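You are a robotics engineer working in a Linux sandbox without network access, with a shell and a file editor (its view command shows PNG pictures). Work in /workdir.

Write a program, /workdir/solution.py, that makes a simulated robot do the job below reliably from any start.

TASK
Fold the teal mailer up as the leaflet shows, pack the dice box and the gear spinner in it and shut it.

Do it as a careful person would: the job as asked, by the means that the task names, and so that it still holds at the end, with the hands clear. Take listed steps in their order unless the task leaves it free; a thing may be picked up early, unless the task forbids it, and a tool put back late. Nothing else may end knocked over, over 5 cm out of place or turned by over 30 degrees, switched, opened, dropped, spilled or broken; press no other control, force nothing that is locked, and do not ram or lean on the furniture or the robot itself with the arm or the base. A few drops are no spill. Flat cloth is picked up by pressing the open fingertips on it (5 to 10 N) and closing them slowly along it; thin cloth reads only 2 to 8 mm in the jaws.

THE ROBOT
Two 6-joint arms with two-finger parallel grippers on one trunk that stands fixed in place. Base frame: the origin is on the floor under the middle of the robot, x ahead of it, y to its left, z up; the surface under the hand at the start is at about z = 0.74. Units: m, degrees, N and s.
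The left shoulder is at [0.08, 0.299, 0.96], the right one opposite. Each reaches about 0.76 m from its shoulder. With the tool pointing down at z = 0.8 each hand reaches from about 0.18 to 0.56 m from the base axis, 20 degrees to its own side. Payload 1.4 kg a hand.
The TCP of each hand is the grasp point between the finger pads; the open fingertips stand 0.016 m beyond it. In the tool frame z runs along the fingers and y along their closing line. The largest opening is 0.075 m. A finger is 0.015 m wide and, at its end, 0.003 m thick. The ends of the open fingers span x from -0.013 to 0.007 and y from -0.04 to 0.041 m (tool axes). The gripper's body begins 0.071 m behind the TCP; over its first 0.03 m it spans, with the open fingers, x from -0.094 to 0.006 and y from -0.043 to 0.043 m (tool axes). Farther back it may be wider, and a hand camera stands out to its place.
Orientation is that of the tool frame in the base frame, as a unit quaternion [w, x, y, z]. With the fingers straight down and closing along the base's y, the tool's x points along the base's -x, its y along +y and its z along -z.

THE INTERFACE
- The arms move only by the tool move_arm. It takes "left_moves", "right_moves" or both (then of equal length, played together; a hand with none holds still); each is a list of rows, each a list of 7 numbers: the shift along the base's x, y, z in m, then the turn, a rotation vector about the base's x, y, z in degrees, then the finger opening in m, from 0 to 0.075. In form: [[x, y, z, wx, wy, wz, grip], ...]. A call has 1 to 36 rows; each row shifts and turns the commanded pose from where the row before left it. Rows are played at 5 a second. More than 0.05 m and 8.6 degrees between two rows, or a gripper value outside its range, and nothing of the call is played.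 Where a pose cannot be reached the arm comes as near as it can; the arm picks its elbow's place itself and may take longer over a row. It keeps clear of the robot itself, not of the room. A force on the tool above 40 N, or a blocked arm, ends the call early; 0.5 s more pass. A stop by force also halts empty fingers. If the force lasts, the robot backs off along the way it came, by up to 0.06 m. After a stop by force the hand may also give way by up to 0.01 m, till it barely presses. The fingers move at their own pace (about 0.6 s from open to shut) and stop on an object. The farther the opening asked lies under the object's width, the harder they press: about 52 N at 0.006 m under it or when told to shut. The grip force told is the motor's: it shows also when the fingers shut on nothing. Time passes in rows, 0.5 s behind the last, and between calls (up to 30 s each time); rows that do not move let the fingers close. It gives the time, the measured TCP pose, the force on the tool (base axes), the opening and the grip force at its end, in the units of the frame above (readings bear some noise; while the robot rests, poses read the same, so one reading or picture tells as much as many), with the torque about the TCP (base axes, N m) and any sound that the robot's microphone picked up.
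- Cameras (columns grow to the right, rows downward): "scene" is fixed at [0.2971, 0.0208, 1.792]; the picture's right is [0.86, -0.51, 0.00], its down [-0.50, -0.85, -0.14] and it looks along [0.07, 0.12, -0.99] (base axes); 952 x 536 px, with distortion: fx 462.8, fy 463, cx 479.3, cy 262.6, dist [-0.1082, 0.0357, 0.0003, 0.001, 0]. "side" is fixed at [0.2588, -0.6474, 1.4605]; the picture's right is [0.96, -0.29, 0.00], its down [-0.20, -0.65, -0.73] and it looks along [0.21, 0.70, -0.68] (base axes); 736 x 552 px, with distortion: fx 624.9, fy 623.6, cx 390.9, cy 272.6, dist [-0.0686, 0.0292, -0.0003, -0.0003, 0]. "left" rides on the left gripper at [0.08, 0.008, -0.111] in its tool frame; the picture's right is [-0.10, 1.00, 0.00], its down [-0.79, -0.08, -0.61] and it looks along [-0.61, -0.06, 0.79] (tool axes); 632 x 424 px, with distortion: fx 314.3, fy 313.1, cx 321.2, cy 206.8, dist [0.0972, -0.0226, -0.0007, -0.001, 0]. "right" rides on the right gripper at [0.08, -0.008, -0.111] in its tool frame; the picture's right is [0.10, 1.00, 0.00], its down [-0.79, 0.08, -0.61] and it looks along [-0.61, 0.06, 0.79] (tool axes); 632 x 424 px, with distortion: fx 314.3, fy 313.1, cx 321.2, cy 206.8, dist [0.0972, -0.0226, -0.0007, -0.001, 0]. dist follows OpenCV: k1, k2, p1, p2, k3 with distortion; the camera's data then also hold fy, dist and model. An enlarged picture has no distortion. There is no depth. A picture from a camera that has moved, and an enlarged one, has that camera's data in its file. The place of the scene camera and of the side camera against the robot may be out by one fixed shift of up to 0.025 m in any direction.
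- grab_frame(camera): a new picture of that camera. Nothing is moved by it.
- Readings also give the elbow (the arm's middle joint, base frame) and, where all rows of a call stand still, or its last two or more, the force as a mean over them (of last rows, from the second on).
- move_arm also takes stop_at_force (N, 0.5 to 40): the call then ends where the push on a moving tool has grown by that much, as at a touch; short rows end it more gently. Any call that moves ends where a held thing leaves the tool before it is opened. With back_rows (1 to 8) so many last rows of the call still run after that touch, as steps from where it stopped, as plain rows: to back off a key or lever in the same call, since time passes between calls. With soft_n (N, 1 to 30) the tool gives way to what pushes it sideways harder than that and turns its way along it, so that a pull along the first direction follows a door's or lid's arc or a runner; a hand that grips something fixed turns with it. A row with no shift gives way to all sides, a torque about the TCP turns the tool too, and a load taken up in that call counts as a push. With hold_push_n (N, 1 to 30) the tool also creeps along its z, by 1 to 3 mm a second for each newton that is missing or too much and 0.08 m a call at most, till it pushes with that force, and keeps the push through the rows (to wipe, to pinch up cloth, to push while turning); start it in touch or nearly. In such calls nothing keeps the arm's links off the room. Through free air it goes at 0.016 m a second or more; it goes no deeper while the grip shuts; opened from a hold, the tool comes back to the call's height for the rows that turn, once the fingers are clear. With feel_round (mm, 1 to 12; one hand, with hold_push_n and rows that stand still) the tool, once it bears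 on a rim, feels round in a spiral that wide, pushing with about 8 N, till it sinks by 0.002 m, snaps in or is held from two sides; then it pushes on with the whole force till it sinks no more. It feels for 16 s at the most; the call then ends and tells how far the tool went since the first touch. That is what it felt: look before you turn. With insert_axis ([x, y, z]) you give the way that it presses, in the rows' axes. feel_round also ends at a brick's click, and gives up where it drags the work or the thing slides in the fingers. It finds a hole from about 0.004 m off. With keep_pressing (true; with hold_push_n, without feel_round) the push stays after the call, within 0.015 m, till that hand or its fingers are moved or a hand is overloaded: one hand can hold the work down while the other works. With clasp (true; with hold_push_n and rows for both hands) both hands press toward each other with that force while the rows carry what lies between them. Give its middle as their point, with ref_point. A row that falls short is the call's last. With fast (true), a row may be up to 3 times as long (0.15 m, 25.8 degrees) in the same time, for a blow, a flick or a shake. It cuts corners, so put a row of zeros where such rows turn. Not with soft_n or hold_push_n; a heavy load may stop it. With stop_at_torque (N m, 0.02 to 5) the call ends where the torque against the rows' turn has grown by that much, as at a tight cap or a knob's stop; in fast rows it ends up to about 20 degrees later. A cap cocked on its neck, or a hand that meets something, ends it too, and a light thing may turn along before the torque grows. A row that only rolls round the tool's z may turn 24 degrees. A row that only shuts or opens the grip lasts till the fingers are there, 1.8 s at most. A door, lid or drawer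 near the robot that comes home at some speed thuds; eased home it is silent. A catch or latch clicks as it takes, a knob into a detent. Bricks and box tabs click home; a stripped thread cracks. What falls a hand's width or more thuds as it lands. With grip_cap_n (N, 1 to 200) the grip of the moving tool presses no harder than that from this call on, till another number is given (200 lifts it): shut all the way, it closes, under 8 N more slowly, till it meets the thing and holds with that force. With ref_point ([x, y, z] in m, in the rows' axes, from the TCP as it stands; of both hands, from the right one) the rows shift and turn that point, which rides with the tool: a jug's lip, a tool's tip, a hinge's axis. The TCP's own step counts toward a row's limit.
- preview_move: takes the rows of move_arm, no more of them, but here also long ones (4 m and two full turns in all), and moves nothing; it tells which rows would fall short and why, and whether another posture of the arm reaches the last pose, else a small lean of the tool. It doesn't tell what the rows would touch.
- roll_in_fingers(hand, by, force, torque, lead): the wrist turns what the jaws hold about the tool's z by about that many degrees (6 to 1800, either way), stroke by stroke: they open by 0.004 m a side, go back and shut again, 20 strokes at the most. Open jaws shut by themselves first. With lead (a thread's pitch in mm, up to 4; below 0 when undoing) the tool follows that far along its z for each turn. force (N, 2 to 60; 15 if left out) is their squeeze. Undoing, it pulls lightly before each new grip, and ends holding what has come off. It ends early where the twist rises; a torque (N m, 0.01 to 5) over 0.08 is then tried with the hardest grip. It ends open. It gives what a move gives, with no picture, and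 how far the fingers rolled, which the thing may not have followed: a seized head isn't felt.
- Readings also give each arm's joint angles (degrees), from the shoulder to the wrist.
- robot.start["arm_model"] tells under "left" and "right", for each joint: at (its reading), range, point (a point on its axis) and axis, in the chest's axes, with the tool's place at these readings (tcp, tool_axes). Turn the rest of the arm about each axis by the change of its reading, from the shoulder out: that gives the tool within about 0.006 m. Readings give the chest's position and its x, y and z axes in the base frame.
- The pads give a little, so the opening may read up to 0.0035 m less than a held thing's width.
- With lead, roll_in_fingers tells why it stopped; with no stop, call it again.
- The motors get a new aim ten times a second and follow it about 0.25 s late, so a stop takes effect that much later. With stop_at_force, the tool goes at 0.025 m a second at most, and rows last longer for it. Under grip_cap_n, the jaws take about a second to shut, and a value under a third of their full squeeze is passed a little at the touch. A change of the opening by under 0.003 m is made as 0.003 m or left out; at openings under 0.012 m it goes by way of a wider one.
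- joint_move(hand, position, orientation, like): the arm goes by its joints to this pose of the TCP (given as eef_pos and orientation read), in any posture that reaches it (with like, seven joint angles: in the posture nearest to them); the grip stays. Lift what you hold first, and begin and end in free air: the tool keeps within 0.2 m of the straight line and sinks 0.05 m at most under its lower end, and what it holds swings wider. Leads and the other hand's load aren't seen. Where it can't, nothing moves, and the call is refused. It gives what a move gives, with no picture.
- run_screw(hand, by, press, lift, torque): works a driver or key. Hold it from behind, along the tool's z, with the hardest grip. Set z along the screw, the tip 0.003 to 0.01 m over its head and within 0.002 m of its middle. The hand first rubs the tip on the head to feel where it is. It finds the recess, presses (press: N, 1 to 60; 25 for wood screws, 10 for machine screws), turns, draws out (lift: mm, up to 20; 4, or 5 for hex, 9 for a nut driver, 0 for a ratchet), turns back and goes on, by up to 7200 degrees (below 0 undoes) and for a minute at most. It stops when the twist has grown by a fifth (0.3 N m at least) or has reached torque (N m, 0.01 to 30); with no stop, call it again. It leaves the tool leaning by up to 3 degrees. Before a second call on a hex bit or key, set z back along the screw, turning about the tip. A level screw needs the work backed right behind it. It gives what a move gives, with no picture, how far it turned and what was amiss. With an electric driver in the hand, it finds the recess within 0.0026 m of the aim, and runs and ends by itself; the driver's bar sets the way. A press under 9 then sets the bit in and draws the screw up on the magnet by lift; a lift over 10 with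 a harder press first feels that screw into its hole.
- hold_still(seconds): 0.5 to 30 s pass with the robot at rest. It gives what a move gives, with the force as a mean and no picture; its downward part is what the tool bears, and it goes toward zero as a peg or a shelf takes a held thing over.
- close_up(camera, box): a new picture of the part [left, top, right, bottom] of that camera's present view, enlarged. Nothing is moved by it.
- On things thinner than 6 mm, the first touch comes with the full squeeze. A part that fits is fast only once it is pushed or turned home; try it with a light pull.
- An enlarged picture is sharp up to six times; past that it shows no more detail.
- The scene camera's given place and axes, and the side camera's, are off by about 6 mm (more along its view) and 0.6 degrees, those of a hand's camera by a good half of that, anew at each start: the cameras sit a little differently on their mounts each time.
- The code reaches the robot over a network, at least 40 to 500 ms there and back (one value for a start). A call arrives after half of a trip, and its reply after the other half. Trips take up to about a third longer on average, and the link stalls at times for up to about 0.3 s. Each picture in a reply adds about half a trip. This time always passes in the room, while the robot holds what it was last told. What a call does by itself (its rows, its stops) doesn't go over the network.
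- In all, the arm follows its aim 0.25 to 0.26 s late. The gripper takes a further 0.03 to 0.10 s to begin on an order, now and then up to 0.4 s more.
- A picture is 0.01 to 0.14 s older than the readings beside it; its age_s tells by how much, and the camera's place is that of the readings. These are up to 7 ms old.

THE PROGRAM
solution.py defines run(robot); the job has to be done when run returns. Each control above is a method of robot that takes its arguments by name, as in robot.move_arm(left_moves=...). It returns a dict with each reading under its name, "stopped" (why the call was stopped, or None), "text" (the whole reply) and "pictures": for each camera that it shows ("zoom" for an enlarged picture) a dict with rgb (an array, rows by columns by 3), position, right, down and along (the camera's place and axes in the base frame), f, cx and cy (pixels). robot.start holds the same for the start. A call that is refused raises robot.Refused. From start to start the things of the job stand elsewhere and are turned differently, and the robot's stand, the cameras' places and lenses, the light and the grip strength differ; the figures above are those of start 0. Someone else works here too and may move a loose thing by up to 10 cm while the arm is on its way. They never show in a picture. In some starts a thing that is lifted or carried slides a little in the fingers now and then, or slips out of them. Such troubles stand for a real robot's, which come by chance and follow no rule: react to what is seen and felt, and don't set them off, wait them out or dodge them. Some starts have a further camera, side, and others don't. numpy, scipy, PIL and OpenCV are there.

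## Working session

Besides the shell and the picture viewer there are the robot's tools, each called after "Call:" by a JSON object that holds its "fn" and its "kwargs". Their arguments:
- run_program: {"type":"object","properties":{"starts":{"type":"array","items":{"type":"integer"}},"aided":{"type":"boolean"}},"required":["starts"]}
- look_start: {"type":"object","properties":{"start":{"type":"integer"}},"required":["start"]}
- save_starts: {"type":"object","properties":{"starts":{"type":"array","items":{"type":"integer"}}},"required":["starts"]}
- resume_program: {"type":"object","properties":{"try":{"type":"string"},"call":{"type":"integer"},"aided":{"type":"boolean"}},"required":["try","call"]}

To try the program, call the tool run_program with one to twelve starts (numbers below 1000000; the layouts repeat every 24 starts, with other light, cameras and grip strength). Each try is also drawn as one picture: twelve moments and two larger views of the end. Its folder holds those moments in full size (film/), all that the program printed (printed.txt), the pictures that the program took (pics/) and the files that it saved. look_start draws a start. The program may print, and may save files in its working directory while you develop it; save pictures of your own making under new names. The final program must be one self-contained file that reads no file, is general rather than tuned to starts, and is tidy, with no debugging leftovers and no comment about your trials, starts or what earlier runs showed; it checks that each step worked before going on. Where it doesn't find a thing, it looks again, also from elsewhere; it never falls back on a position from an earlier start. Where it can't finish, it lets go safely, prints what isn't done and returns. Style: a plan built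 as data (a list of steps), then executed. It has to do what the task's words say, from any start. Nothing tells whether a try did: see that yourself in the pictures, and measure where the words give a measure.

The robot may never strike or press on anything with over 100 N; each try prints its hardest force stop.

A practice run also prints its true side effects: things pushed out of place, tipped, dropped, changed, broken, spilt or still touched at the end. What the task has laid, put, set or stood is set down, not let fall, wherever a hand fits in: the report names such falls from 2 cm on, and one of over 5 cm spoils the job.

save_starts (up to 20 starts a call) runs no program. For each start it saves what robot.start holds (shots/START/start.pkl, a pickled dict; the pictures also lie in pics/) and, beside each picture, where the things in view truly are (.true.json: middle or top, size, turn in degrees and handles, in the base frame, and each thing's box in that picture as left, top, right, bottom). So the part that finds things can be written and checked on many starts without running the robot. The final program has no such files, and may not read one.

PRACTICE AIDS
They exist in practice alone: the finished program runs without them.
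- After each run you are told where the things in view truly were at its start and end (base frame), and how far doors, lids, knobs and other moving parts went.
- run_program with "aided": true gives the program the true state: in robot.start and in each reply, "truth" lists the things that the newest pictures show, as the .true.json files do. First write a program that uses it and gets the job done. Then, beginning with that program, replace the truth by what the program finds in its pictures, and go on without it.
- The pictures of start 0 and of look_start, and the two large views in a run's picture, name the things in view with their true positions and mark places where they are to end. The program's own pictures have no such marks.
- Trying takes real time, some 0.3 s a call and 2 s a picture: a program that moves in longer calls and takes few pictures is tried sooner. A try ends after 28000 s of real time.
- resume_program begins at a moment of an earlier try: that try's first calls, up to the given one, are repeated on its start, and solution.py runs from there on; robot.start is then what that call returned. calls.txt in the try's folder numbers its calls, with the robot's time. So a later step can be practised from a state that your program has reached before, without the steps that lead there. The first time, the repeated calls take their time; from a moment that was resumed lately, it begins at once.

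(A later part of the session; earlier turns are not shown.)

```bash
cd /workdir && ls && wc -l dev/*.py && grep -n "def " dev/steps.py
```

```text
__pycache__
dev
dev_bak10
dev_bak11
dev_bak3
dev_bak4
dev_bak5
dev_bak6
dev_bak7
dev_bak8
dev_bak9
exp
final_v1.py
final_v2.py
mk.sh
mkfinal.py
mont.py
pics
rl.sh
runs
rv.sh
shots
solution.py
start0
sum.py
tmp
   479 dev/core.py
   114 dev/dbg.py
   125 dev/dbg_old.py
     7 dev/head.py
   268 dev/items.py
   123 dev/job.py
    25 dev/kin.py
    39 dev/lib0.py
    26 dev/lib1.py
    49 dev/model.py
   107 dev/off.py
   140 dev/plan.py
   185 dev/see.py
   144 dev/sim.py
   601 dev/steps.py
    58 dev/vis0.py
  2490 total
9:def bear_down(job, side, landing, force):
11:    def press(full):
20:def press_base(job, side, x, y, width, yaw=0, force=(0, 0, -15)):
27:def let_go_base(job, side, yaw=0, away=0):
32:def clamp(job, side, way, thickness=2.7):
39:def pinch_up(job, side, edge, outward, upright, roll=24):
57:def slip_under(job, side, start, end, rotation, pad):
68:def drag(job, tracks):
89:def stage(side, x, y, skew):
94:def off_stage(job):
100:def arrange(job, side):
122:def move_out(job, side):
129:def tip_wing(job, side):
133:def tip_front(job, side):
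137:def tip_side(job, side):
144:def raise_back(job, side):
159:    def swing(angle, along=0, down=0):
192:    def __init__(self, job, side, name, spot, rotation, point, **angles):
202:    def way(self, angle, force=0):
206:    def felt(self):
211:    def to(self, end, most=9, step=18):
223:    def ease(self, end):
229:def raise_front(job, side):
247:def fold_ear(job, side, end):
265:def front_grip(angle, height=46, **more):
273:def carry(job, side):
284:def fold_ears(job, side):
293:def on_wall(outer, top, inner, reach, y=-10):
299:def ear_grip(angle, out=0, **more):
307:def hold_back(job, side):
317:def let_go_back(job, side):
321:def shut_front(job, side):
333:def roll_side(job, side):
335:    def pusher(angles, force, reach=191):
339:    def pinch(angles, height, force, reach=195):
352:        def outer_finger(x, z, force=0):
364:def wall_grip(z, roll=0, **more):
368:def seat_side(job, side):
388:def click_side(job, side):
402:def side_grip(out=0, **more):
406:def hold_side(job, side):
414:def let_go_side(job, side):
418:def hold_base(job, side):
422:def raise_side(job, side):
425:    def under(angle, reach, y, force=0):
446:def finish_side(job, side):
454:def twist_wing(job, side):
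456:    def grip(angle, out=0, **more):
469:def flatten_wing(job, side):
474:    def sweep(angle, reach=40, force=0):
490:def twist_tuck(job, side):
492:    def grip(lid, tuck, out=0, **more):
506:def press_side(job, side):
519:def unpress_side(job, side):
524:def reopen_lid(job, side):
526:    def under(lid, force=0, short=(0, 0, 0)):
541:def close_lid(job, side):
543:    def astride(lid, tuck, on_tuck, on_lid, near=28, slack=0):
551:    def pressing(lid, force):
576:def fold_wing(job, side):
583:def fold_tuck(job, side):
589:def press_lid(job, side):
```

```bash
cd /workdir && sed -n 1,68p dev/steps.py && sed -n 125,143p dev/steps.py && sed -n 290,453p dev/steps.py
```

```text
# ---------------------------------------------------------------- folding

REST = at((240, -50, 130), tool(-45, 0, -10))
CORNER = (5, 0, 16)  # the corner of the fingertips that touches first when the hand leans


def bear_down(job, side, landing, force):
    """Land softly, then build up the force; where the robot takes that for a blocked arm, make do with less."""
    def press(full):
        job.do({side: [landing, stay(force=0.2 * full, point=CORNER, rows=2), stay(force=full, point=CORNER, rows=3)]}, 0.05)

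    try:
        press(np.array(force))
    except Trouble:
        press(0.75 * np.array(force))


def press_base(job, side, x, y, width, yaw=0, force=(0, 0, -15)):
    """Hold the mailer down with two fingertips, the hand leaning away toward yaw."""
    lean = tool(yaw, 0, -42)
    job.do({side: [at((x, y, 90), lean, CORNER, width), at((x, y, 12), lean, CORNER)]})
    bear_down(job, side, at((x, y, 3), lean, CORNER), force)


def let_go_base(job, side, yaw=0, away=0):
    lean, place = tool(yaw, 0, -42), job.where(side, CORNER) * [1, 1, 0]
    job.do({side: [stay(point=CORNER), at(place + [0, 0, 12], lean, CORNER), at(place + [*away * np.array(cos_sin(yaw)), 85], lean, CORNER), REST]})


def clamp(job, side, way, thickness=2.7):
    """Go astride the card and shut the fingers on it."""
    job.do({side: [way, stay(rows=2), stay(0, rows=5)]}, 0.08)
    if not thickness / 4 < job.arms[HAND[side]].width / MM < thickness + 3 or np.linalg.norm(job.lag(HAND[side])) > 9 * MM:
        raise Trouble(f"the {HAND[side]} hand has missed the card")


def pinch_up(job, side, edge, outward, upright, roll=24):
    """Pinch a flat flap between its edge and the card behind its crease, and tip it up a little."""
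    edge, outward = np.array([*edge, 0.0]), np.array([*outward, 0.0])
    axis = np.cross(outward, [0, 0, 1])
    sign, low = np.sign(upright[:, 1] @ outward), -1 if abs(upright[2, 0]) < 0.05 else 5
    level, outer, middle = turn(-3.5 * axis) @ upright, (low, 37.5 * sign, 16), (low, -8 * sign, 16)
    start = edge + 4 * outward
    job.do({side: [at(start + [0, 0, 60], level, outer, 75), at(start + [0, 0, 8], level, outer)]})
    job.do({side: [at(start + [0, 0, 1], level, outer), stay(force=(0, 0, -19), point=middle, rows=4)]}, 0.05)
    job.do({side: [stay(45, (0, 0, -19), middle, 5)]}, grip_cap_n=12)
    width = job.arms[HAND[side]].width / MM
    inner, parted = ((low, -sign * (w / 2 + 1.5), 16) for w in (width, min(width + 6, 75)))
    place = job.where(side, inner) * [1, 1, 0] + [0, 0, 2] - 3 * outward
    raised = turn(roll * axis) @ upright
    job.do({side: [at(place, raised, inner, force=(0, 0, -19), rows=5)]}, 0.2)
    job.do({side: [at(place, raised, parted, min(width + 6, 75), rows=3), at(place + [0, 0, 25], raised, parted), at(start + [0, 0, 55], upright, outer, 75)]})


def slip_under(job, side, start, end, rotation, pad):
    """Feel for the table with the lower finger, then slide it under a tipped flap, just clear of the table lest it dig in."""
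    job.do({side: [at((*start, 10), rotation, pad)]})
    job.do({side: [at((*start, 2), rotation, pad), stay(force=(0, 0, -4), point=pad, rows=2)]}, 0.05)
    table = job.where(side, pad)[2]
    z = table + 2.2 if table > -4.5 else 3.5
    job.note(f"table at {table:.1f}")
    job.do({side: [at((*start, z), rotation, pad, rows=2), at((*end, z), rotation, pad)]}, 0.04)
    job.note(f"under {job.where(side, pad).round(1)}")


def drag(job, tracks):
    drag(job, {s: [apply(blend(job.pose, target, t), [0.1 * s, -0.01, CARD]) for t in np.linspace(0, 1, 7)] for s in HAND})
    job.pose = CLEAR_OF_EDGE


def tip_wing(job, side):
    pinch_up(job, side, (123.5, 172), (1, 0), tool(-90, 0, -24), 28)


def tip_front(job, side):
    pinch_up(job, side, (30, -112.2), (0, -1), tool(0, 0, -20), 29)


def tip_side(job, side):
    pinch_up(job, side, (209.6, -24), (1, 0), tool(-90, 0, -18), 27)


WING_GRIP = (90, 168, 1.3), turn([0, 0, 20]) @ turn([0, 90, 0]) @ tool(-90)


    job.note("ears")


def on_wall(outer, top, inner, reach, y=-10):
    """A spot on the outside of the inner wall and the way into the wall, with the side's creases at these angles."""
    wall = folded("inner", outer=outer, top=top, inner=inner)
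    return apply(wall, np.array([reach, y, 0]) * MM) / MM, wall[:3, 2]


def ear_grip(angle, out=0, **more):
    """The fingers astride the back ear, leaning away from the lid."""
    way = at((111 + 0.6 * out, 85 + 0.8 * out, 1.35), turn([-90, 0, 0]) @ tool(0, 0, -38), on=folded("back ear", back=angle, back_ear=90), **more)
    if way.force.any():
        way.point = apply(inverse(way.pose), np.array([80, 41, 0]) * MM)
    return way


def hold_back(job, side):
    """Set the back wall upright by its ear and hold the mailer down there."""
    now = job.angle("back")
    job.do({side: [ear_grip(now, 80, grip=40), ear_grip(now, 35)]})
    clamp(job, side, ear_grip(now))
    job.do({side: [ear_grip(angle, force=(0, 0, -force)) for angle, force in zip(np.linspace(now, 86, 4), (3, 6, 9, 12))]}, 0.05)
    job.angles["back"] = 86
    job.note("back held")


def let_go_back(job, side):
    job.do({side: [stay(rows=2), stay(30, rows=3), ear_grip(86, 70), REST]})


def shut_front(job, side):
    """Push the front wall upright, so that its ear lies where the side wall will roll over it."""
    lean = tool(-45, 0, -33)
    push = Push(job, side, "front", (40, -95), lean, TIP)
    hold_base(job, -side)
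    job.do({side: [at((60, -98, 90), lean, grip=0), push.way(48)]})
    push.to(100, 4)
    job.do({side: push.ease(65) + [at((70, -85, 100), lean), REST]}, 0.1)
    let_go_base(job, -side)
    job.note("front shut")


def roll_side(job, side):
    """Bend the side wall inward over the ears and, closing the fingers astride it, roll it down inside."""
    def pusher(angles, force, reach=191):
        spot, inward = on_wall(*angles, reach)
        return at(spot, tool(-90, -42, -20), (-1, 39, 16), 75, force * inward)

    def pinch(angles, height, force, reach=195):
        (x, y, z), inward = on_wall(*angles, reach)
        width = np.hypot(85 - x, z - height)
        lean = np.degrees(np.arctan2(z - height, 85 - x))
        return at((x, y, z), tool(-90, -lean, -25), (-1, width / 2 + 1.5, 16), width, force * inward)

    steps = ((88, 62, 25), 38), ((90, 75, 28), 35), ((90, 88, 35), 30), ((90, 90, 50), 26), ((90, 90, 65), 21), ((90, 90, 80), 18)
    if job.angle("top", side) + job.angle("inner", side) < 70:
        job.do({side: [at((215, -10, 130), tool(-90, -42, -20), (-1, 39, 16), 75), pusher((37, 0, 0), 0)]})
        job.do({side: [pusher(a, 1.5) for a in ((45, 5, 10), (60, 12, 15), (75, 15, 18), (85, 20, 20))]}, 0.1)
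        job.note("again")
        job.do({side: [pusher(a, 2.5) for a in ((85, 40, 22), (85, 55, 22))]}, 0.08)
    else:
        def outer_finger(x, z, force=0):
            return at((x, -10, z), tool(-90, -52, -20), (-1, -39, 16), 75, (-force, 0, 0))

        job.do({side: [outer_finger(160, 100), outer_finger(145, 30)]})
        job.do({side: [outer_finger(122, 30, 1), outer_finger(105, 36, 3), outer_finger(86, 40, 4), stay(force=(-4, 0, 0), rows=2)]}, 0.06)
    job.note("bent")
    for angles, height in steps:
        job.do({side: [pinch(angles, height, 2)]}, 0.05)
        job.note(f"rolled{sum(angles)}")
    seat_side(job, side)


def wall_grip(z, roll=0, **more):
    return at((79.85, -10, z), tool(-90, roll, -25), **more)


def seat_side(job, side):
    """Squeeze the rolled wall, rocking the hand to lift its tab over the floor, and draw the tab down into its slot."""
    clicks = job.clicks
    for _ in range(4):
        job.do({side: [wall_grip(19, -12, grip=0, rows=6), wall_grip(19, rows=3)]})
        job.note("shut")
        if 6 < job.arms[HAND[side]].width / MM < 12:
            break
        job.do({side: [wall_grip(19, 6, grip=26, rows=5)]})
    else:
        raise Trouble(f"the {HAND[side]} wall does not roll in")
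    for force, squeeze in ((12, 8), (17, 8), (22, 11)):
        job.do({side: [stay(rows=3), wall_grip(13, force=(0, 0, -force), rows=8), stay(force=(0, 0, -force), rows=2)]}, grip_cap_n=squeeze)
        job.note("slid")
        if job.clicks > clicks or job.where(side)[2] < 10:
            break
    job.do({side: [stay(rows=2), stay(35, rows=3), at((79.85, -30, 100), tool(-90, 0, -25)), REST]}, grip_cap_n=200)
    job.note("side")


def click_side(job, side):
    """Press on the inner edge of the wall's top, which drives the tab into its slot and levels the top."""
    if HAND[side] in job.pressed:
        job.do({side: [at((79.85, -30, 100), tool(-90, 0, -25), grip=35), wall_grip(19)]})
        seat_side(job, side)
    lean = tool(0, 10, 6)
    job.do({side: [at((76, -25, 100), lean, grip=0), at((76, -10, 72), lean)]})
    job.do({side: [at((76, -10, 61), lean), stay(force=(0, 0, -20), rows=6)]}, 0.05)
    job.note("pressed")
    if job.where(side)[2] > 52:
        job.pressed.add(HAND[side])
    job.do({side: [stay(rows=3), at((76, -20, 100), lean), REST]})


def side_grip(out=0, **more):
    return at((79.85, -14 - 0.25 * out, 42 + out), tool(-90, 0, -42), **more)


def hold_side(job, side):
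    """Hold the mailer down by a finished side wall."""
    job.do({side: [side_grip(50, grip=35)]})
    clamp(job, side, side_grip(), 9.4)
    job.do({side: [stay(force=(0, 0, -13), rows=2)]})
    job.note("side held")


def let_go_side(job, side):
    job.do({side: [stay(rows=2), stay(35, rows=3), side_grip(50), REST]})


def hold_base(job, side):
    press_base(job, side, 25, 0, 0)


def raise_side(job, side):
    """Lift a side wall by its tipped end, along an arc, since sliding in under load would buckle it; then push its
    outer panel upright. The other hand holds the floor down, or the opposite wall once that stands."""
    def under(angle, reach, y, force=0):
        spot, inward = on_wall(angle, 0, 0, reach, y)
        return at(spot, scoop, pad, force=force * inward)

    hold, release, most = (hold_side, let_go_side, 3.5) if job.angle("outer", -side) > 83 else (hold_base, let_go_base, 8)
    scoop, pad = tool(-90, -42, -10), (-1, -39, 16)
    job.do({side: [at((228, -22, 30), scoop, pad, 75)]})
    hold(job, -side)
    slip_under(job, side, (219, -22), (200, -22), scoop, pad)
    job.do({side: [under(angle, 196 - angle / 20, -20, 1.5) for angle in range(10, 71, 15)]}, 0.1)
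    job.note("up")
    job.do({side: [under(52, 192, -20), under(34, 190, -15), under(24, 138, 0)]}, 0.12)
    job.note("in")
    push = Push(job, side, "outer", (138, 0), scoop, pad)
    push.to(104, most, 16)
    job.call("hold_still", seconds=3)
    job.note("stop")
    job.do({side: push.ease(45) + [at((175, -10, 115), scoop, pad), REST]}, 0.12)
    release(job, -side)


def finish_side(job, side):
    """Roll a side wall in, while the other hand holds the back wall upright, or the opposite wall once that stands."""
    hold, release = (hold_side, let_go_side) if job.angle("outer", -side) > 83 else (hold_back, let_go_back)
    hold(job, -side)
    roll_side(job, side)
    release(job, -side)
```

```bash
cd /workdir && cat dev/plan.py dev/job.py dev/model.py
```

```text
# ---------------------------------------------------------------- the plan

def angles_within(**ranges):
    return lambda job, side: all(low <= job.angle(name, side) <= high for name, (low, high) in ranges.items())


def is_arranged(job, side):
    shift, angle = off_stage(job)
    return np.linalg.norm(shift) < 0.012 and abs(angle) < 4


def is_clear_of_edge(job, side):
    miss = gap(CLEAR_OF_EDGE, job.pose)
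    return abs(miss[0]) < 0.009 and abs(miss[1]) < 0.02 and abs(np.degrees(miss[5])) < 4


def is_at_workplace(job, side):
    miss = gap(WORKPLACE, job.pose)
    return job.angle("lid") > 20 or -0.015 < miss[0] < 0.008 and abs(miss[1]) < 0.02 and abs(np.degrees(miss[5])) < 4


def is_wing_tipped(job, side):
    return job.angle("wing", side) > 7 or job.angle("back") >= 10


def is_side_tipped(job, side):
    """The wall's end is high enough for a finger to get under it."""
    return apply(job.panel(side, "inner"), [0.2096, 0, 0])[2] > 7.3 * MM


def is_front_upright(job, side):
    return job.angle("front") > 82 or job.angle("outer", side) > 83


def is_locked(job, side):
    """The fingertip has borne on the wall's top, and each tab has been heard to click."""
    return HAND[side] in job.pressed and job.clicks >= len(job.pressed) and job.angle("outer", side) > 83


# A step: its act for one side, the check that it is done, the crease angles (each with its spread) that it may end in,
# the steps that prepare each try, how often it is tried, and whether the job has to stop without it.
Step = namedtuple("Step", "what act side done outcomes first tries vital", defaults=((), (), 3, True))
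RIGHT, LEFT, LEADING = 1, -1, 0

TURN_BLANK = Step("turn the flat mailer toward the hands", arrange, LEADING, is_arranged, tries=16)
TIP_WING = Step("tip a wing up", tip_wing, LEADING, is_wing_tipped, [{"wing": (10, 7)}], [TURN_BLANK], 5)
MOVE_OUT = Step("slide the mailer clear of the table's edge", move_out, RIGHT, is_clear_of_edge)
TIP_FRONT = Step("tip the front wall up", tip_front, RIGHT, angles_within(front=(7, 95)), [{"front": (10, 6)}], [MOVE_OUT], 5)
DRAW_NEAR = {side: Step("draw the mailer to where both hands reach it", carry, side, is_at_workplace, tries=2) for side in HAND}
TIP_SIDE = {side: Step(f"tip the {HAND[side]} wall up", tip_side, side, is_side_tipped, [{"inner": (10, 6), "top": (0, 2), "outer": (0, 2)}], [DRAW_NEAR[-side]], 5) for side in HAND}
FRONT_UP = {"front": (84, 10), "back": (72, 8), "left_front_ear": (-4, 5), "right_front_ear": (-4, 5)}
ROLLED_IN = {"outer": (90, 6), "top": (88, 1), "inner": (92, 1), "front_ear": (90, 1), "back_ear": (90, 1), "front": (88, 6), "back": (88, 6)}
SPRUNG_OPEN = {"outer": (52, 10), "top": (50, 3), "inner": (35, 20), "front_ear": (93, 5), "back_ear": (93, 5), "front": (84, 6), "back": (80, 6)}
RAISED = {"outer": (52, 10), "top": (8, 6), "inner": (20, 12), "front_ear": (95, 8), "back_ear": (93, 8), "front": (80, 8), "back": (66, 10)}
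BUCKLED = {"outer": (8, 8), "top": (15, 15), "inner": (55, 25)}
RAISE_SIDE = {side: Step(f"fold the {HAND[side]} wall up", raise_side, side, angles_within(outer=(35, 100)), [RAISED, BUCKLED], [TIP_SIDE[side], DRAW_NEAR[-side]], 4) for side in HAND}
SHUT_FRONT = Step("push the front wall upright", shut_front, RIGHT, is_front_upright, [{"front": (85, 5), "front_ear": (95, 5)}], tries=1)
ROLL_SIDE = {side: Step(f"roll the {HAND[side]} wall in", finish_side, side, angles_within(outer=(83, 100)), [ROLLED_IN, SPRUNG_OPEN], [RAISE_SIDE[side], DRAW_NEAR[-side], SHUT_FRONT], 4) for side in HAND}
LOCK_SIDE = {side: Step(f"press the {HAND[side]} wall's tab into its slot", click_side, side, is_locked, [ROLLED_IN, SPRUNG_OPEN], [ROLL_SIDE[side]], 4, False) for side in HAND}
FOLD_TUCK = Step("fold the tuck flap", fold_tuck, LEFT, angles_within(tuck=(56, 100)), [{"tuck": (62, 10), "lid": (-15, 10)}], [DRAW_NEAR[LEFT]])
REOPEN_LID = Step("open the half shut lid again", reopen_lid, LEFT, angles_within(lid=(-60, 5)), [{"lid": (-5, 15), "tuck": (58, 8)}])
SHUT = {"lid": (91, 6), "tuck": (88, 1), "left_wing": (100, 1), "right_wing": (100, 1)}

PLAN = [
    Step("find the flat mailer", survey, RIGHT, lambda job, side: job.surveyed),
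    Step("set the gear spinner aside", park, LEFT, is_parked, tries=5),
    Step("set the dice box aside", park, RIGHT, is_parked, tries=5),
    Step("fold the back wall up", raise_back, LEADING, angles_within(back=(60, 95)),
         [{"back": (72, 12), "lid": (0, 10), "wing": (5, 10), "tuck": (0, 4)}], [TURN_BLANK, TIP_WING]),
    Step("fold the front wall up", raise_front, RIGHT, angles_within(front=(60, 95)), [FRONT_UP], [TIP_FRONT], 5),
    Step("crease the front wall till it stands square", raise_front, RIGHT, angles_within(front=(83, 95)), [FRONT_UP], tries=2, vital=False),
    *(Step(f"fold the {HAND[side]} ears in", fold_ears, side, angles_within(front_ear=(80, 120), back_ear=(80, 120)),
           [{"front_ear": (92, 12), "back_ear": (92, 12), "front": (80, 8), "back": (72, 8)}], [DRAW_NEAR[LEFT]]) for side in (LEFT, RIGHT)),
    *(step[side] for side in (RIGHT, LEFT) for step in (RAISE_SIDE, ROLL_SIDE, LOCK_SIDE)),
    Step("pack the gear spinner", pack, LEFT, is_packed, first=[DRAW_NEAR[LEFT]], tries=5),
    Step("pack the dice box", pack, RIGHT, is_packed, first=[DRAW_NEAR[LEFT]], tries=5),
    *(Step(f"slide the {ITEM[side].name} clear of the lid's flaps", settle, side, is_settled, vital=False) for side in (LEFT, RIGHT)),
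    *(Step(f"fold the {HAND[side]} wing", fold_wing, side, angles_within(wing=(84, 125)), [{"wing": (98, 12), "lid": (-5, 8)}], [DRAW_NEAR[LEFT]]) for side in (RIGHT, LEFT)),
    FOLD_TUCK,
    Step("shut the lid", close_lid, LEFT, angles_within(lid=(75, 125)), [SHUT, {"lid": (45, 12), "tuck": (62, 8)}], [REOPEN_LID, FOLD_TUCK, DRAW_NEAR[LEFT]], 4),
    Step("press the lid home", press_lid, LEFT, lambda job, side: "lid" in job.pressed and job.angle("lid") > 80, [SHUT]),
]


def let_go(job, side):
    """Set down what a hand carries, or open it and draw it back from wherever it is."""
    arm = job.arms[HAND[side]]
    T = arm.pose
    if side in job.held and arm.width / MM > ITEM[side].width - 8:
        high = frame(T[:3, :3], [T[0, 3], T[1, 3], TABLE + 0.1])
        set_aside(job, side, [Way(high), Way(frame(None, (0, -0.15 * side, 0)) @ high)])
    elif T[2, 3] < TABLE + 0.25 and np.linalg.norm(T[:2, 3] - job.pose[:2, 3]) < 0.35 or T[2, 3] < TABLE + 0.1:
        job.move({arm.side: [Way(T, rows=2), Way(T, min(arm.width + 0.025, 0.075), rows=4)]})
        job.move({arm.side: [Way(frame(None, 0.04 * ([0, 0, 1] - T[:3, 2])) @ T)]}, 0.1)


def attempt(job, act, side):
    """Do an act; where it cannot go on, both hands let go."""
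    try:
        act(job, side)
    except (Trouble, job.robot.Refused) as trouble:
        job.note(f"== TROUBLE {trouble}")
        print(f"  broken off: {trouble}")
        for hand in (-side, side):
            with contextlib.suppress(Trouble, job.robot.Refused):
                let_go(job, hand)
        job.held.clear()


def carry_out(job, step):
    """Try a step, each time after its preparations, until it is seen to be done."""
    side = step.side or job.lead
    for _ in range(step.tries):
        if step.done(job, side):
            return True
        for preparation in step.first:
            carry_out(job, preparation)
        job.note(f"== {step.what}")
        print(f"{job.time:.0f} s: {step.what}")
        attempt(job, step.act, side)
        if job.surveyed:
            job.see(side, step.outcomes)
    return step.done(job, side)


def run(robot):
    job, undone = Job(robot), list(PLAN)
    try:
        for step in PLAN:
            if carry_out(job, step):
                undone.remove(step)
            elif step.vital:
                break
    except (Trouble, robot.Refused) as trouble:
        print(f"Stopped: {trouble}")
    with contextlib.suppress(Trouble, robot.Refused):
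        job.travel(LOOKOUT)
    print("Not done: " + "; ".join(step.what for step in undone) if undone else "The mailer is folded, packed and shut.")


# ---------------------------------------------------------------- moves in the mailer's frame
# x runs to the mailer's right, y toward its lid; places are in mm. Moves are written for the
# right hand (side 1) and mirrored for the left hand (side -1).

HAND = {1: "right", -1: "left"}
TIP = (-1, 0, 16)


def tool(yaw, roll=0, pitch=0):
    """Fingers down with the camera toward yaw, then turned about the tool's x and y."""
    return turn([0, 0, yaw]) @ np.diag([1.0, -1, -1]) @ turn([roll, 0, 0]) @ turn([0, pitch, 0])


def at(place, rotation, point=TIP, grip=None, force=(0, 0, 0), rows=1, on=None):
    """A waypoint that puts a point of the tool at a place of the mailer, or of a folded panel (on)."""
    pose = frame(rotation, (np.array(place, float) - rotation @ point) * MM)
    return Way(pose if on is None else on @ pose, None if grip is None else grip * MM, force, np.array(point) * MM, rows)


def stay(grip=None, force=(0, 0, 0), point=TIP, rows=1):
    return Way(None, None if grip is None else grip * MM, force, np.array(point) * MM, rows)


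def full(name):
    return name if name in PANELS else "right " + name.replace("_", " ")


def folded(name, **angles):
    """A panel's pose in the mailer's frame; the keywords name creases on the right side."""
    return panel_poses(np.eye(4), {full(k): v for k, v in angles.items()})[full(name)]


def turning(angles, rotations):
    """The tool's rotation as a function of a flap's angle, through the given ones."""
    between = Slerp(angles, Rotation.from_matrix(np.array(rotations)))
    return lambda angle: between(np.clip(angle, angles[0], angles[-1])).as_matrix()


def cos_sin(angle):
    return np.cos(np.radians(angle)), np.sin(np.radians(angle))


def lying(x, y, yaw):
    return frame(turn([0, 0, yaw]), [x, y, TABLE])


def yaw_of(T):
    return np.degrees(np.arctan2(T[1, 0], T[0, 0]))


def around(pose, margin, *shapes):
    """Points that enclose the mailer, with its creases as in any of the shapes, by a margin in mm."""
    corners = np.vstack([apply(T, np.c_[outline, np.zeros(len(outline))] * MM)
                         for angles in shapes for T, (_, _, _, outline) in zip(panel_stack(pose, angles), PANELS.values())])
    return (corners[:, None] + np.vstack([np.eye(3), -np.eye(3)]) * margin * MM).reshape(-1, 3)


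LOOKOUT = {HAND[side]: at((350, -245 * side, 1035), tool(-109 * side, 0, -40)).pose for side in HAND}
ASIDE = [{HAND[side]: at((x, -y * side, z), tool(180, 0, pitch)).pose for side in HAND}
         for x, y, z, pitch in ((280, 470, 950, 0), (450, 480, 1010, -20), (400, 250, 1010, -20), (290, 250, 950, 0))]
POSE_SPREAD = np.r_[0.01, 0.01, 0.0003, np.radians([0.15, 0.15, 6])]
VIEW_SPREAD = np.r_[[1 * MM] * 3, np.radians([0.15] * 3)]


class Job(Rig):
    """The hands at work on the mailer, whose pose and crease angles are as last seen."""

    def __init__(self, robot):
        super().__init__(robot)
        self.pose = lying(0.42, 0, 0)
        self.angles = dict.fromkeys(CREASES, 0.0)
        self.spreads = dict.fromkeys(CREASES, 1.0)
        self.lead = 1
        self.surveyed = False
        self.places = {}
        self.held = {}
        self.pressed = set()

    def crease(self, name, side):
        name = name.replace("_", " ")
        return name if name in PANELS else f"{HAND[side]} {name}"

    def see(self, side=1, outcomes=()):
        """Measure the mailer with the scene camera and both hands' cameras. Its creases are as they were
        or as in one of the outcomes, each of which gives some creases' angles and by how much they may differ."""
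        guesses = [[{**known, **{self.crease(name, side): change[k] for name, change in outcome.items()}}
                    for k, known in enumerate((self.angles, self.spreads))] for outcome in (*outcomes, {})]
        for hands, turns in ((LOOKOUT, ()), (LOOKOUT, range(-40, 41, 4)), (ASIDE[0], range(-180, 180, 4)), (ASIDE[2], range(-180, 180, 4))):
            self.travel(hands)
            for _ in range(2 if turns else 0):
                view = self.look("scene")
                self.pose = max((search_mailer(view, self.pose, angles, turns) for angles, _ in guesses), key=lambda found: found[1])[0]
            views = [self.look(camera, around(self.pose, 25, guesses[0][0], self.angles)) for camera in self.lenses]
            shapes = [measure(views, self.pose, *guess) for guess in guesses]
            shape = max(shapes, key=lambda other: other.likeness + 45 * (other is shapes[0]))
            if shape.share > 0.55:
                self.pose, self.angles = lying(*shape.pose[:2, 3], yaw_of(shape.pose)), shape.angles
                self.spreads = {crease: min(spread, 5) for crease, spread in shape.spreads.items()}
                return
        raise Trouble("the mailer cannot be made out")

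    def placed(self, side, way):
        across, swap = np.diag([side, 1, 1, 1.0]), np.diag([1, side, 1, 1.0])
        pose = None if way.pose is None else self.pose @ across @ way.pose @ swap
        return Way(pose, way.grip, self.pose[:3, :3] @ (way.force * [side, 1, 1]), way.point * [1, side, 1], way.rows)

    def do(self, paths, speed=0.15, **options):
        return self.move({HAND[s]: [self.placed(s, way) for way in path] for s, path in paths.items()}, speed, **options)

    def where(self, side, point=TIP):
        """Where a point of the tool is now, mirrored like the moves."""
        T = inverse(self.pose) @ self.arms[HAND[side]].pose
        return apply(T, np.multiply(point, [1, side, 1]) * MM) * [side, 1, 1] / MM

    def angle(self, name, side=1):
        return self.angles[self.crease(name, side)]

    def panel(self, side, name, **angles):
        """A panel's pose as last seen, or with other crease angles, mirrored like the moves."""
        seen = {crease: self.angle(crease.replace("right ", ""), side) for crease in CREASES if "left" not in crease}
        return folded(name, **{**seen, **angles})


# ---------------------------------------------------------------- the mailer's panels

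def panel_table():
    """Each panel's parent, a point of its crease, the way it extends from there and its outline, in mm on the flat blank."""
    def both(half):
        return half + [(-x, y) for x, y in half[::-1]]

    table = {
        "base": (None, (0, 0), (0, 1), both([(83.2, -51.5), (83.2, 51.5)])),
        "front": ("base", (0, -51.5), (0, -1), both([(0.1, -101.2), (5.4, -102.6), (9.8, -107.1), (11.3, -112.2), (80.4, -112.2), (80.4, -51.5)])),
        "back": ("base", (0, 51.5), (0, 1), both([(80.4, 51.5), (80.4, 112.5)])),
        "lid": ("back", (0, 112.5), (0, 1), both([(72.6, 112.5), (72.6, 212.1)])),
        "tuck": ("lid", (0, 212.1), (0, 1), both([(67.3, 212.1), (67.3, 244), (65.6, 252.4), (60.8, 259.8), (53.4, 264.6), (45.1, 266.2)]))}
    ear = [(79.85, 54.8), (122.9, 54.8), (126.9, 58.8), (126.9, 94.5), (102.3, 108.7), (79.85, 110.1)]
    wing = [(72.1, 115.3), (82, 117), (88.9, 120), (97.6, 125.5), (106.2, 133.5), (115.7, 145.2), (123.5, 157.3), (123.5, 186.7), (72.1, 205.1)]
    sided = {
        "front ear": ("front", 79.85, [(x, -y) for x, y in ear[::-1]]),
        "back ear": ("back", 79.85, ear),
        "wing": ("lid", 72.1, wing),
        "outer": ("base", 83.2, [(83.2, -51.4), (89.7, -52.9), (144.4, -52.9), (144.4, 52.9), (89.7, 52.9), (83.2, 51.4)]),
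        "top": ("outer", 144.4, [(144.4, -48.6), (151.1, -48.3), (151.1, 48.3), (144.4, 48.6)]),
        "inner": ("top", 151.1, [(151.1, -48.3), (209.6, -45.6), (209.6, 45.6), (151.1, 48.3)])}
    for side, s in (("left", -1), ("right", 1)):
        for name, (parent, x, outline) in sided.items():
            parent = f"{side} {parent}" if parent in sided else parent
            table[f"{side} {name}"] = (parent, (s * x, 0), (s, 0), [(s * u, v) for u, v in outline[::s]])
    return table


PANELS = panel_table()
CREASES = [name for name in PANELS if name != "base"]


def crease_line(name):
    """A point on a panel's crease and the axis that it folds about, on the flat blank."""
    _, (x, y), (u, v), _ = PANELS[name]
    return np.array([x * MM, y * MM, CARD / 2]), np.array([v, -u, 0.0])


def panel_poses(pose, angles):
    """For each panel, the move that takes it from the flat blank to where it is."""
    poses = {"base": pose}
    for name in CREASES:
        point, axis = crease_line(name)
        R = turn(axis * angles.get(name, 0))
        poses[name] = poses[PANELS[name][0]] @ frame(R, point - R @ point)
    return poses
```

```bash
cd /workdir && cat dev/dbg.py | head -120; cat exp/g2.py; cat tmp/roll2.py; cat runs/080_start100/printed.txt | head -40
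```

```text
import pickle, os, time, glob
from PIL import Image
np.set_printoptions(precision=4, suppress=True, linewidth=200)
LOG=open('log.txt','w') if __name__!='offline' else None
def log(*a):
    LOG.write(' '.join(str(x) for x in a)+'\n'); LOG.flush()
def short(n): return ''.join(w[0] for w in n.split()) if ' ' in n else n
def show(a): return ' '.join(f'{short(k)}={v:.0f}' for k,v in a.items() if abs(v)>1.5)
def true_angles(truth):
    return {t['name'][12:].replace(' wall top',' top').replace(' wall','').replace('lid wing','wing').replace('tuck flap','tuck'):t['now'] for t in truth if 'now' in t}
def fine_truth(truth):
    m=[t for t in truth if t['name']=='teal mailer']
    if not m: return None
    m=m[0]; R=turn([0,0,m['yaw']])[:2,:2]
    ref={'right outer wall':(83.2,0),'left outer wall':(-83.2,0),'front wall':(0,-51.5),'back wall':(0,51.5)}
    A=[(0,0)]; B=[m['centre'][:2]]
    for t in truth:
        if t['name'][12:] in ref: A.append(np.array(ref[t['name'][12:]])*MM); B.append(t['pivot'][:2])
    A=np.array(A,float); B=np.array(B,float); a=(A-A.mean(0))@R.T; c=B-B.mean(0)
    d=(a[:,0]*c[:,1]-a[:,1]*c[:,0]).sum()/((a*a).sum()+0.01); R=turn([0,0,m['yaw']+np.degrees(d)])
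    return frame(R,[*(B.mean(0)-R[:2,:2]@A.mean(0)),0.74])
STD=('stops so far','time','left_','right_','chest','left joints allow','right joints allow','taken')
class Spy:
    def __init__(s,robot,n=0): s._r=robot; s.start=robot.start; s.Refused=robot.Refused; s.n=n; s.truth=robot.start.get('truth',[]); s.t=0
    def __getattr__(s,name):
        def f(**kw):
            r=getattr(s._r,name)(**kw); s.n+=1; s.truth=r.get('truth',s.truth); s.t=r.get('time',s.t)
            ex=[l for l in r['text'].split('\n') if not l.startswith(STD) and name not in('close_up',) and not(name=='preview_move' and 'every row' in l)]
            if ex or r['stopped']: log('   !!',s.n,name,r['stopped'] or '',' / '.join(ex)[:300])
            return r
        return f
def pack(o):
    if type(o).__module__==Rig.__module__: return {'__cls':type(o).__name__,'d':pack(o.__dict__)}
    if isinstance(o,dict): return {k:pack(v) for k,v in o.items()}
    if isinstance(o,(list,tuple)): return type(o)(pack(v) for v in o)
    return o
def unpack(o):
    if isinstance(o,dict) and '__cls' in o:
        c=globals()[o['__cls']]; x=c.__new__(c); x.__dict__.update(unpack(o['d'])); return x
    if isinstance(o,dict): return {k:unpack(v) for k,v in o.items()}
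    if isinstance(o,(list,tuple)): return type(o)(unpack(v) for v in o)
    return o
class Dev(Job):
    nsnap=0; snaps=(); D=None; override=False; verbose=True; k=0
    def call(s,name,**kw):
        r=Rig.call(s,name,**kw); s.known={**getattr(s,'known',{}),**true_angles(s.robot.truth)}; s.save(); return r
    def save(s):
        os.makedirs('ck',exist_ok=True)
        pickle.dump((s.robot.n,s.robot.truth,pack({k:v for k,v in s.__dict__.items() if k not in('robot','fixed','reply','snaps','lenses','shots')})),open(f'ck/{s.robot.n}.pkl','wb'))
    def look(s,*a,**k):
        v=Job.look(s,*a,**k); X=fine_truth(s.robot.truth)
        s.shots=getattr(s,'shots',[])[-2:]+[dict(png=cv2.imencode('.png',v.rgb)[1],f=v.f,c=v.c,dist=v.dist,pose=v.pose,bodies=[b for a in s.arms.values() for b in a.bodies()],T=X)]; return v
    def see(s,side=1,outcomes=()):
        before=(s.pose,dict(s.angles),dict(s.spreads),side,outcomes); t=time.time()
        try: Job.see(s,side,outcomes)
        finally:
            Ts=[x['T'] for x in s.shots if x['T'] is not None]
            if Ts and s.D is None: s.D=s.pose@inverse(Ts[0]); log('D',(gap(s.pose,Ts[0])*1000).round(1))
            T=s.D@Ts[0] if Ts else s.pose; A={c:s.known.get(c,s.angles[c]) for c in CREASES}
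            pickle.dump((s.shots,before,T,A),open(f'see{s.robot.n:04d}.pkl','wb'))
        e=gap(s.pose,T); old=s.__dict__.setdefault('seen',{}); big=np.abs(e*[1e3,1e3,0,0,0,100]).max()>2
        txt=' '.join(f"{short(c)}={A[c]:.0f}"+(f"({s.angles[c]-A[c]:+.0f})" if abs(s.angles[c]-A[c])>2.5 else '') for c in CREASES if abs(A[c]-old.get(c,0))>2.5 or abs(s.angles[c]-A[c])>2.5); old.update(A)
        log(f"[{s.robot.n}] {s.robot.t:.0f}s SEE {T[0,3]*1000:.0f},{T[1,3]*1000:.0f},{yaw_of(T):.0f}"+(f" ERR({e[0]*1000:.1f},{e[1]*1000:.1f},{np.degrees(e[5]):.1f})" if big else ''),txt)
        if s.override: s.pose,s.angles=T,A
        s.save()
    def note(s,tag):
        if s.D is None or tag[:2]=='==': return log(f'[{s.robot.n}]',tag)
        T=fine_truth(s.robot.truth); D=np.eye(4) if T is None else inverse(s.pose)@s.D@T; m=[t for t in s.robot.truth if t['name']=='teal mailer']
        F=lambda h:(s.arms[h].force@s.pose[:3,:3]).round(0)
        now=true_angles(s.robot.truth); old=s.__dict__.setdefault('told',{}); ch={k:v for k,v in now.items() if abs(v-old.get(k,0))>0.9}; old.update(ch); V=lambda v:','.join(str(int(round(x))) for x in v); H=''
        for sd,h in HAND.items():
            p=s.where(sd)
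            if np.abs(p-old.get(h,0)).max()>2 and p[0]<225: H+=f" {h[0].upper()}({V(p)}) F({V(F(h))}) w{s.arms[h].width/MM:.0f}"; old[h]=p
        z=[(round(t['centre'][2]*1000-741),t['tilt']) for t in m]
        if tag[:4]=='item' or tag=='slid': H+=' '+str([(apply(inverse(T),t['centre'])[:2]*1000).round().tolist() for t in s.robot.truth if t['name'] in('dice box','gear spinner') and T is not None])
        log(f"\n[{s.robot.n}] {s.robot.t:.0f}s {tag}: {' '.join(f'{short(k)}={v:.0f}' for k,v in ch.items())} | d{V([*D[:2,3]/MM,turn_of(D[:3,:3])[2]])}{'' if z==[(0,0)] else z}{H}")
        for t,*a in s.snaps:
            if t==tag: s.snap(*a)
    def trace(s,p,goal,angle):
        v=s.where(p.side,p.point)-p.hinge; LOG.write(f'{goal:.0f}>{angle:.0f} f{p.force:.1f} r{np.linalg.norm(np.cross(v,p.axis)):.0f}; ')
    def snap(s,cam,p=(0,0,50),half=170):
        s.nsnap+=1
        if cam in SIDES: r=s.call('grab_frame',camera=cam); rgb=r['pictures'][cam]['rgb']
        else:
            v=s.lenses[cam] if cam in s.lenses else s.robot.__dict__.get('side') or View(s.robot.start['pictures'][cam]); P=apply(s.pose,np.array(p)*MM); u=v.project(P); hp=half*MM*v.f[0]/np.linalg.norm(P-v.pose[:3,3]); H,W=v.rgb.shape[:2]
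            r=s.call('close_up',camera=cam,box=[int(max(0,u[0]-hp)),int(max(0,u[1]-hp*.75)),int(min(W,u[0]+hp)),int(min(H,u[1]+hp*.75))]); rgb=r['pictures']['zoom']['rgb']
        Image.fromarray(rgb).save(f's{s.nsnap:02d}.png'); LOG.write(f'snap{s.nsnap} ')
def resume(robot,run,n):
    d=glob.glob(f'/workdir/runs/{run}*')[0]; s0=pickle.load(open(f'/workdir/shots/{int(d.split("start")[-1])}/start.pkl','rb'))
    s=Dev(type('R',(),{'start':s0}))
    m=max(k for k in (int(os.path.basename(f)[:-4]) for f in glob.glob(d+'/ck/*.pkl')) if k<=n)
    _,truth,st=pickle.load(open(f'{d}/ck/{m}.pkl','rb')); s.__dict__.update(unpack(st))
    s.__dict__.setdefault('held',{}); s.__dict__.setdefault('pressed',set()); s.__dict__.setdefault('clicks',0); s.robot=Spy(robot,n); s.robot.truth=truth; s.nsnap=0; s.lenses.update({c:View(p) for c,p in s0['pictures'].items()if c=='scene'}); s.robot.side=View(s0['pictures']['side']) if 'side' in s0['pictures'] else None
    return s
def go(j,a=None,b=None):
    idx=lambda w:[i for i,x in enumerate(PLAN) if w in x.what][0]
    for j.k in range(j.k if a is None else idx(a),len(PLAN) if b is None else idx(b)+1):
        if not carry_out(j,PLAN[j.k]):
            if PLAN[j.k].vital: return log('FAILED',PLAN[j.k].what)
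            log('== TROUBLE not done:',PLAN[j.k].what)
    log('DONE')
def place(x,y,yaw): return frame(turn([0,0,yaw]),[x,y,TABLE])
def spring(b,h):
    "force the tool exerts (mailer axes), from the joint lag"
    a=b.arms[h]; qc,_=a.solve(a.aim,a.q); tau=(qc-a.q-a.push)*a.STIFFNESS; T,J=a.jacobian(a.q); Jp=J[:3]+np.cross(J[3:].T,0.016*T[:3,2]).T
    w=1/np.array([.3,.8,.6,.05,.06,.05]); return (np.linalg.lstsq(Jp.T*w[:,None],tau*w,rcond=None)[0]@b.pose[:3,:3]).round(1)

def guard(f):
    def g(robot):
        import traceback
        try: f(robot)
        except Exception as e: log('CRASH',repr(e),[(x.name,x.lineno) for x in traceback.extract_tb(e.__traceback__)][1:])
    return g
def run(robot):
    j=resume(robot,'075_start53',337); go(j,'roll the right wall',"roll the left wall")
import glob,re,sys
for f in sorted(glob.glob('runs/0[6789]*/log.txt')):
    if int(f[5:8])<int(sys.argv[1]) or '074_start53' in f: continue
    A={}; out=[]; on=0
    for l in open(f):
        for k,v in re.findall(r'\b([rl][tio])=(-?\d+)',l.split('|')[0]): A[k]=int(v)
        m=re.search(r's (again|bent|rolled\d+|shut):',l)
        if 'wall' in l and '==' in l and ('roll' in l): s='r' if 'right' in l else 'l'; out.append('\n    '+s); on=1
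        elif '==' in l: on=0
        if m and out and on: out.append(f"{A.get(s+'t')}/{A.get(s+'i')}"+(f"({A.get(s+'o')})" if A.get(s+'o')<87 else ''))
    if out: print(f[5:-8],' '.join(out))
0 s: find the flat mailer
80 s: set the gear spinner aside
99 s: set the dice box aside
119 s: turn the flat mailer toward the hands
132 s: turn the flat mailer toward the hands
145 s: turn the flat mailer toward the hands
156 s: tip a wing up
176 s: fold the back wall up
232 s: slide the mailer clear of the table's edge
247 s: tip the front wall up
266 s: fold the front wall up
313 s: draw the mailer to where both hands reach it
329 s: fold the left ears in
380 s: fold the right ears in
435 s: tip the right wall up
458 s: tip the right wall up
474 s: fold the right wall up
513 s: push the front wall upright
556 s: roll the right wall in
595 s: press the right wall's tab into its slot
623 s: draw the mailer to where both hands reach it
644 s: tip the left wall up
664 s: tip the left wall up
687 s: fold the left wall up
731 s: roll the left wall in
789 s: roll the left wall in
853 s: roll the left wall in
  broken off: the left wall does not roll in
Stopped: the mailer cannot be made out
Not done: roll the left wall in; press the left wall's tab into its slot; pack the gear spinner; pack the dice box; slide the gear spinner clear of the lid's flaps; slide the dice box clear of the lid's flaps; fold the right wing; fold the left wing; fold the tuck flap; shut the lid; press the lid home
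```

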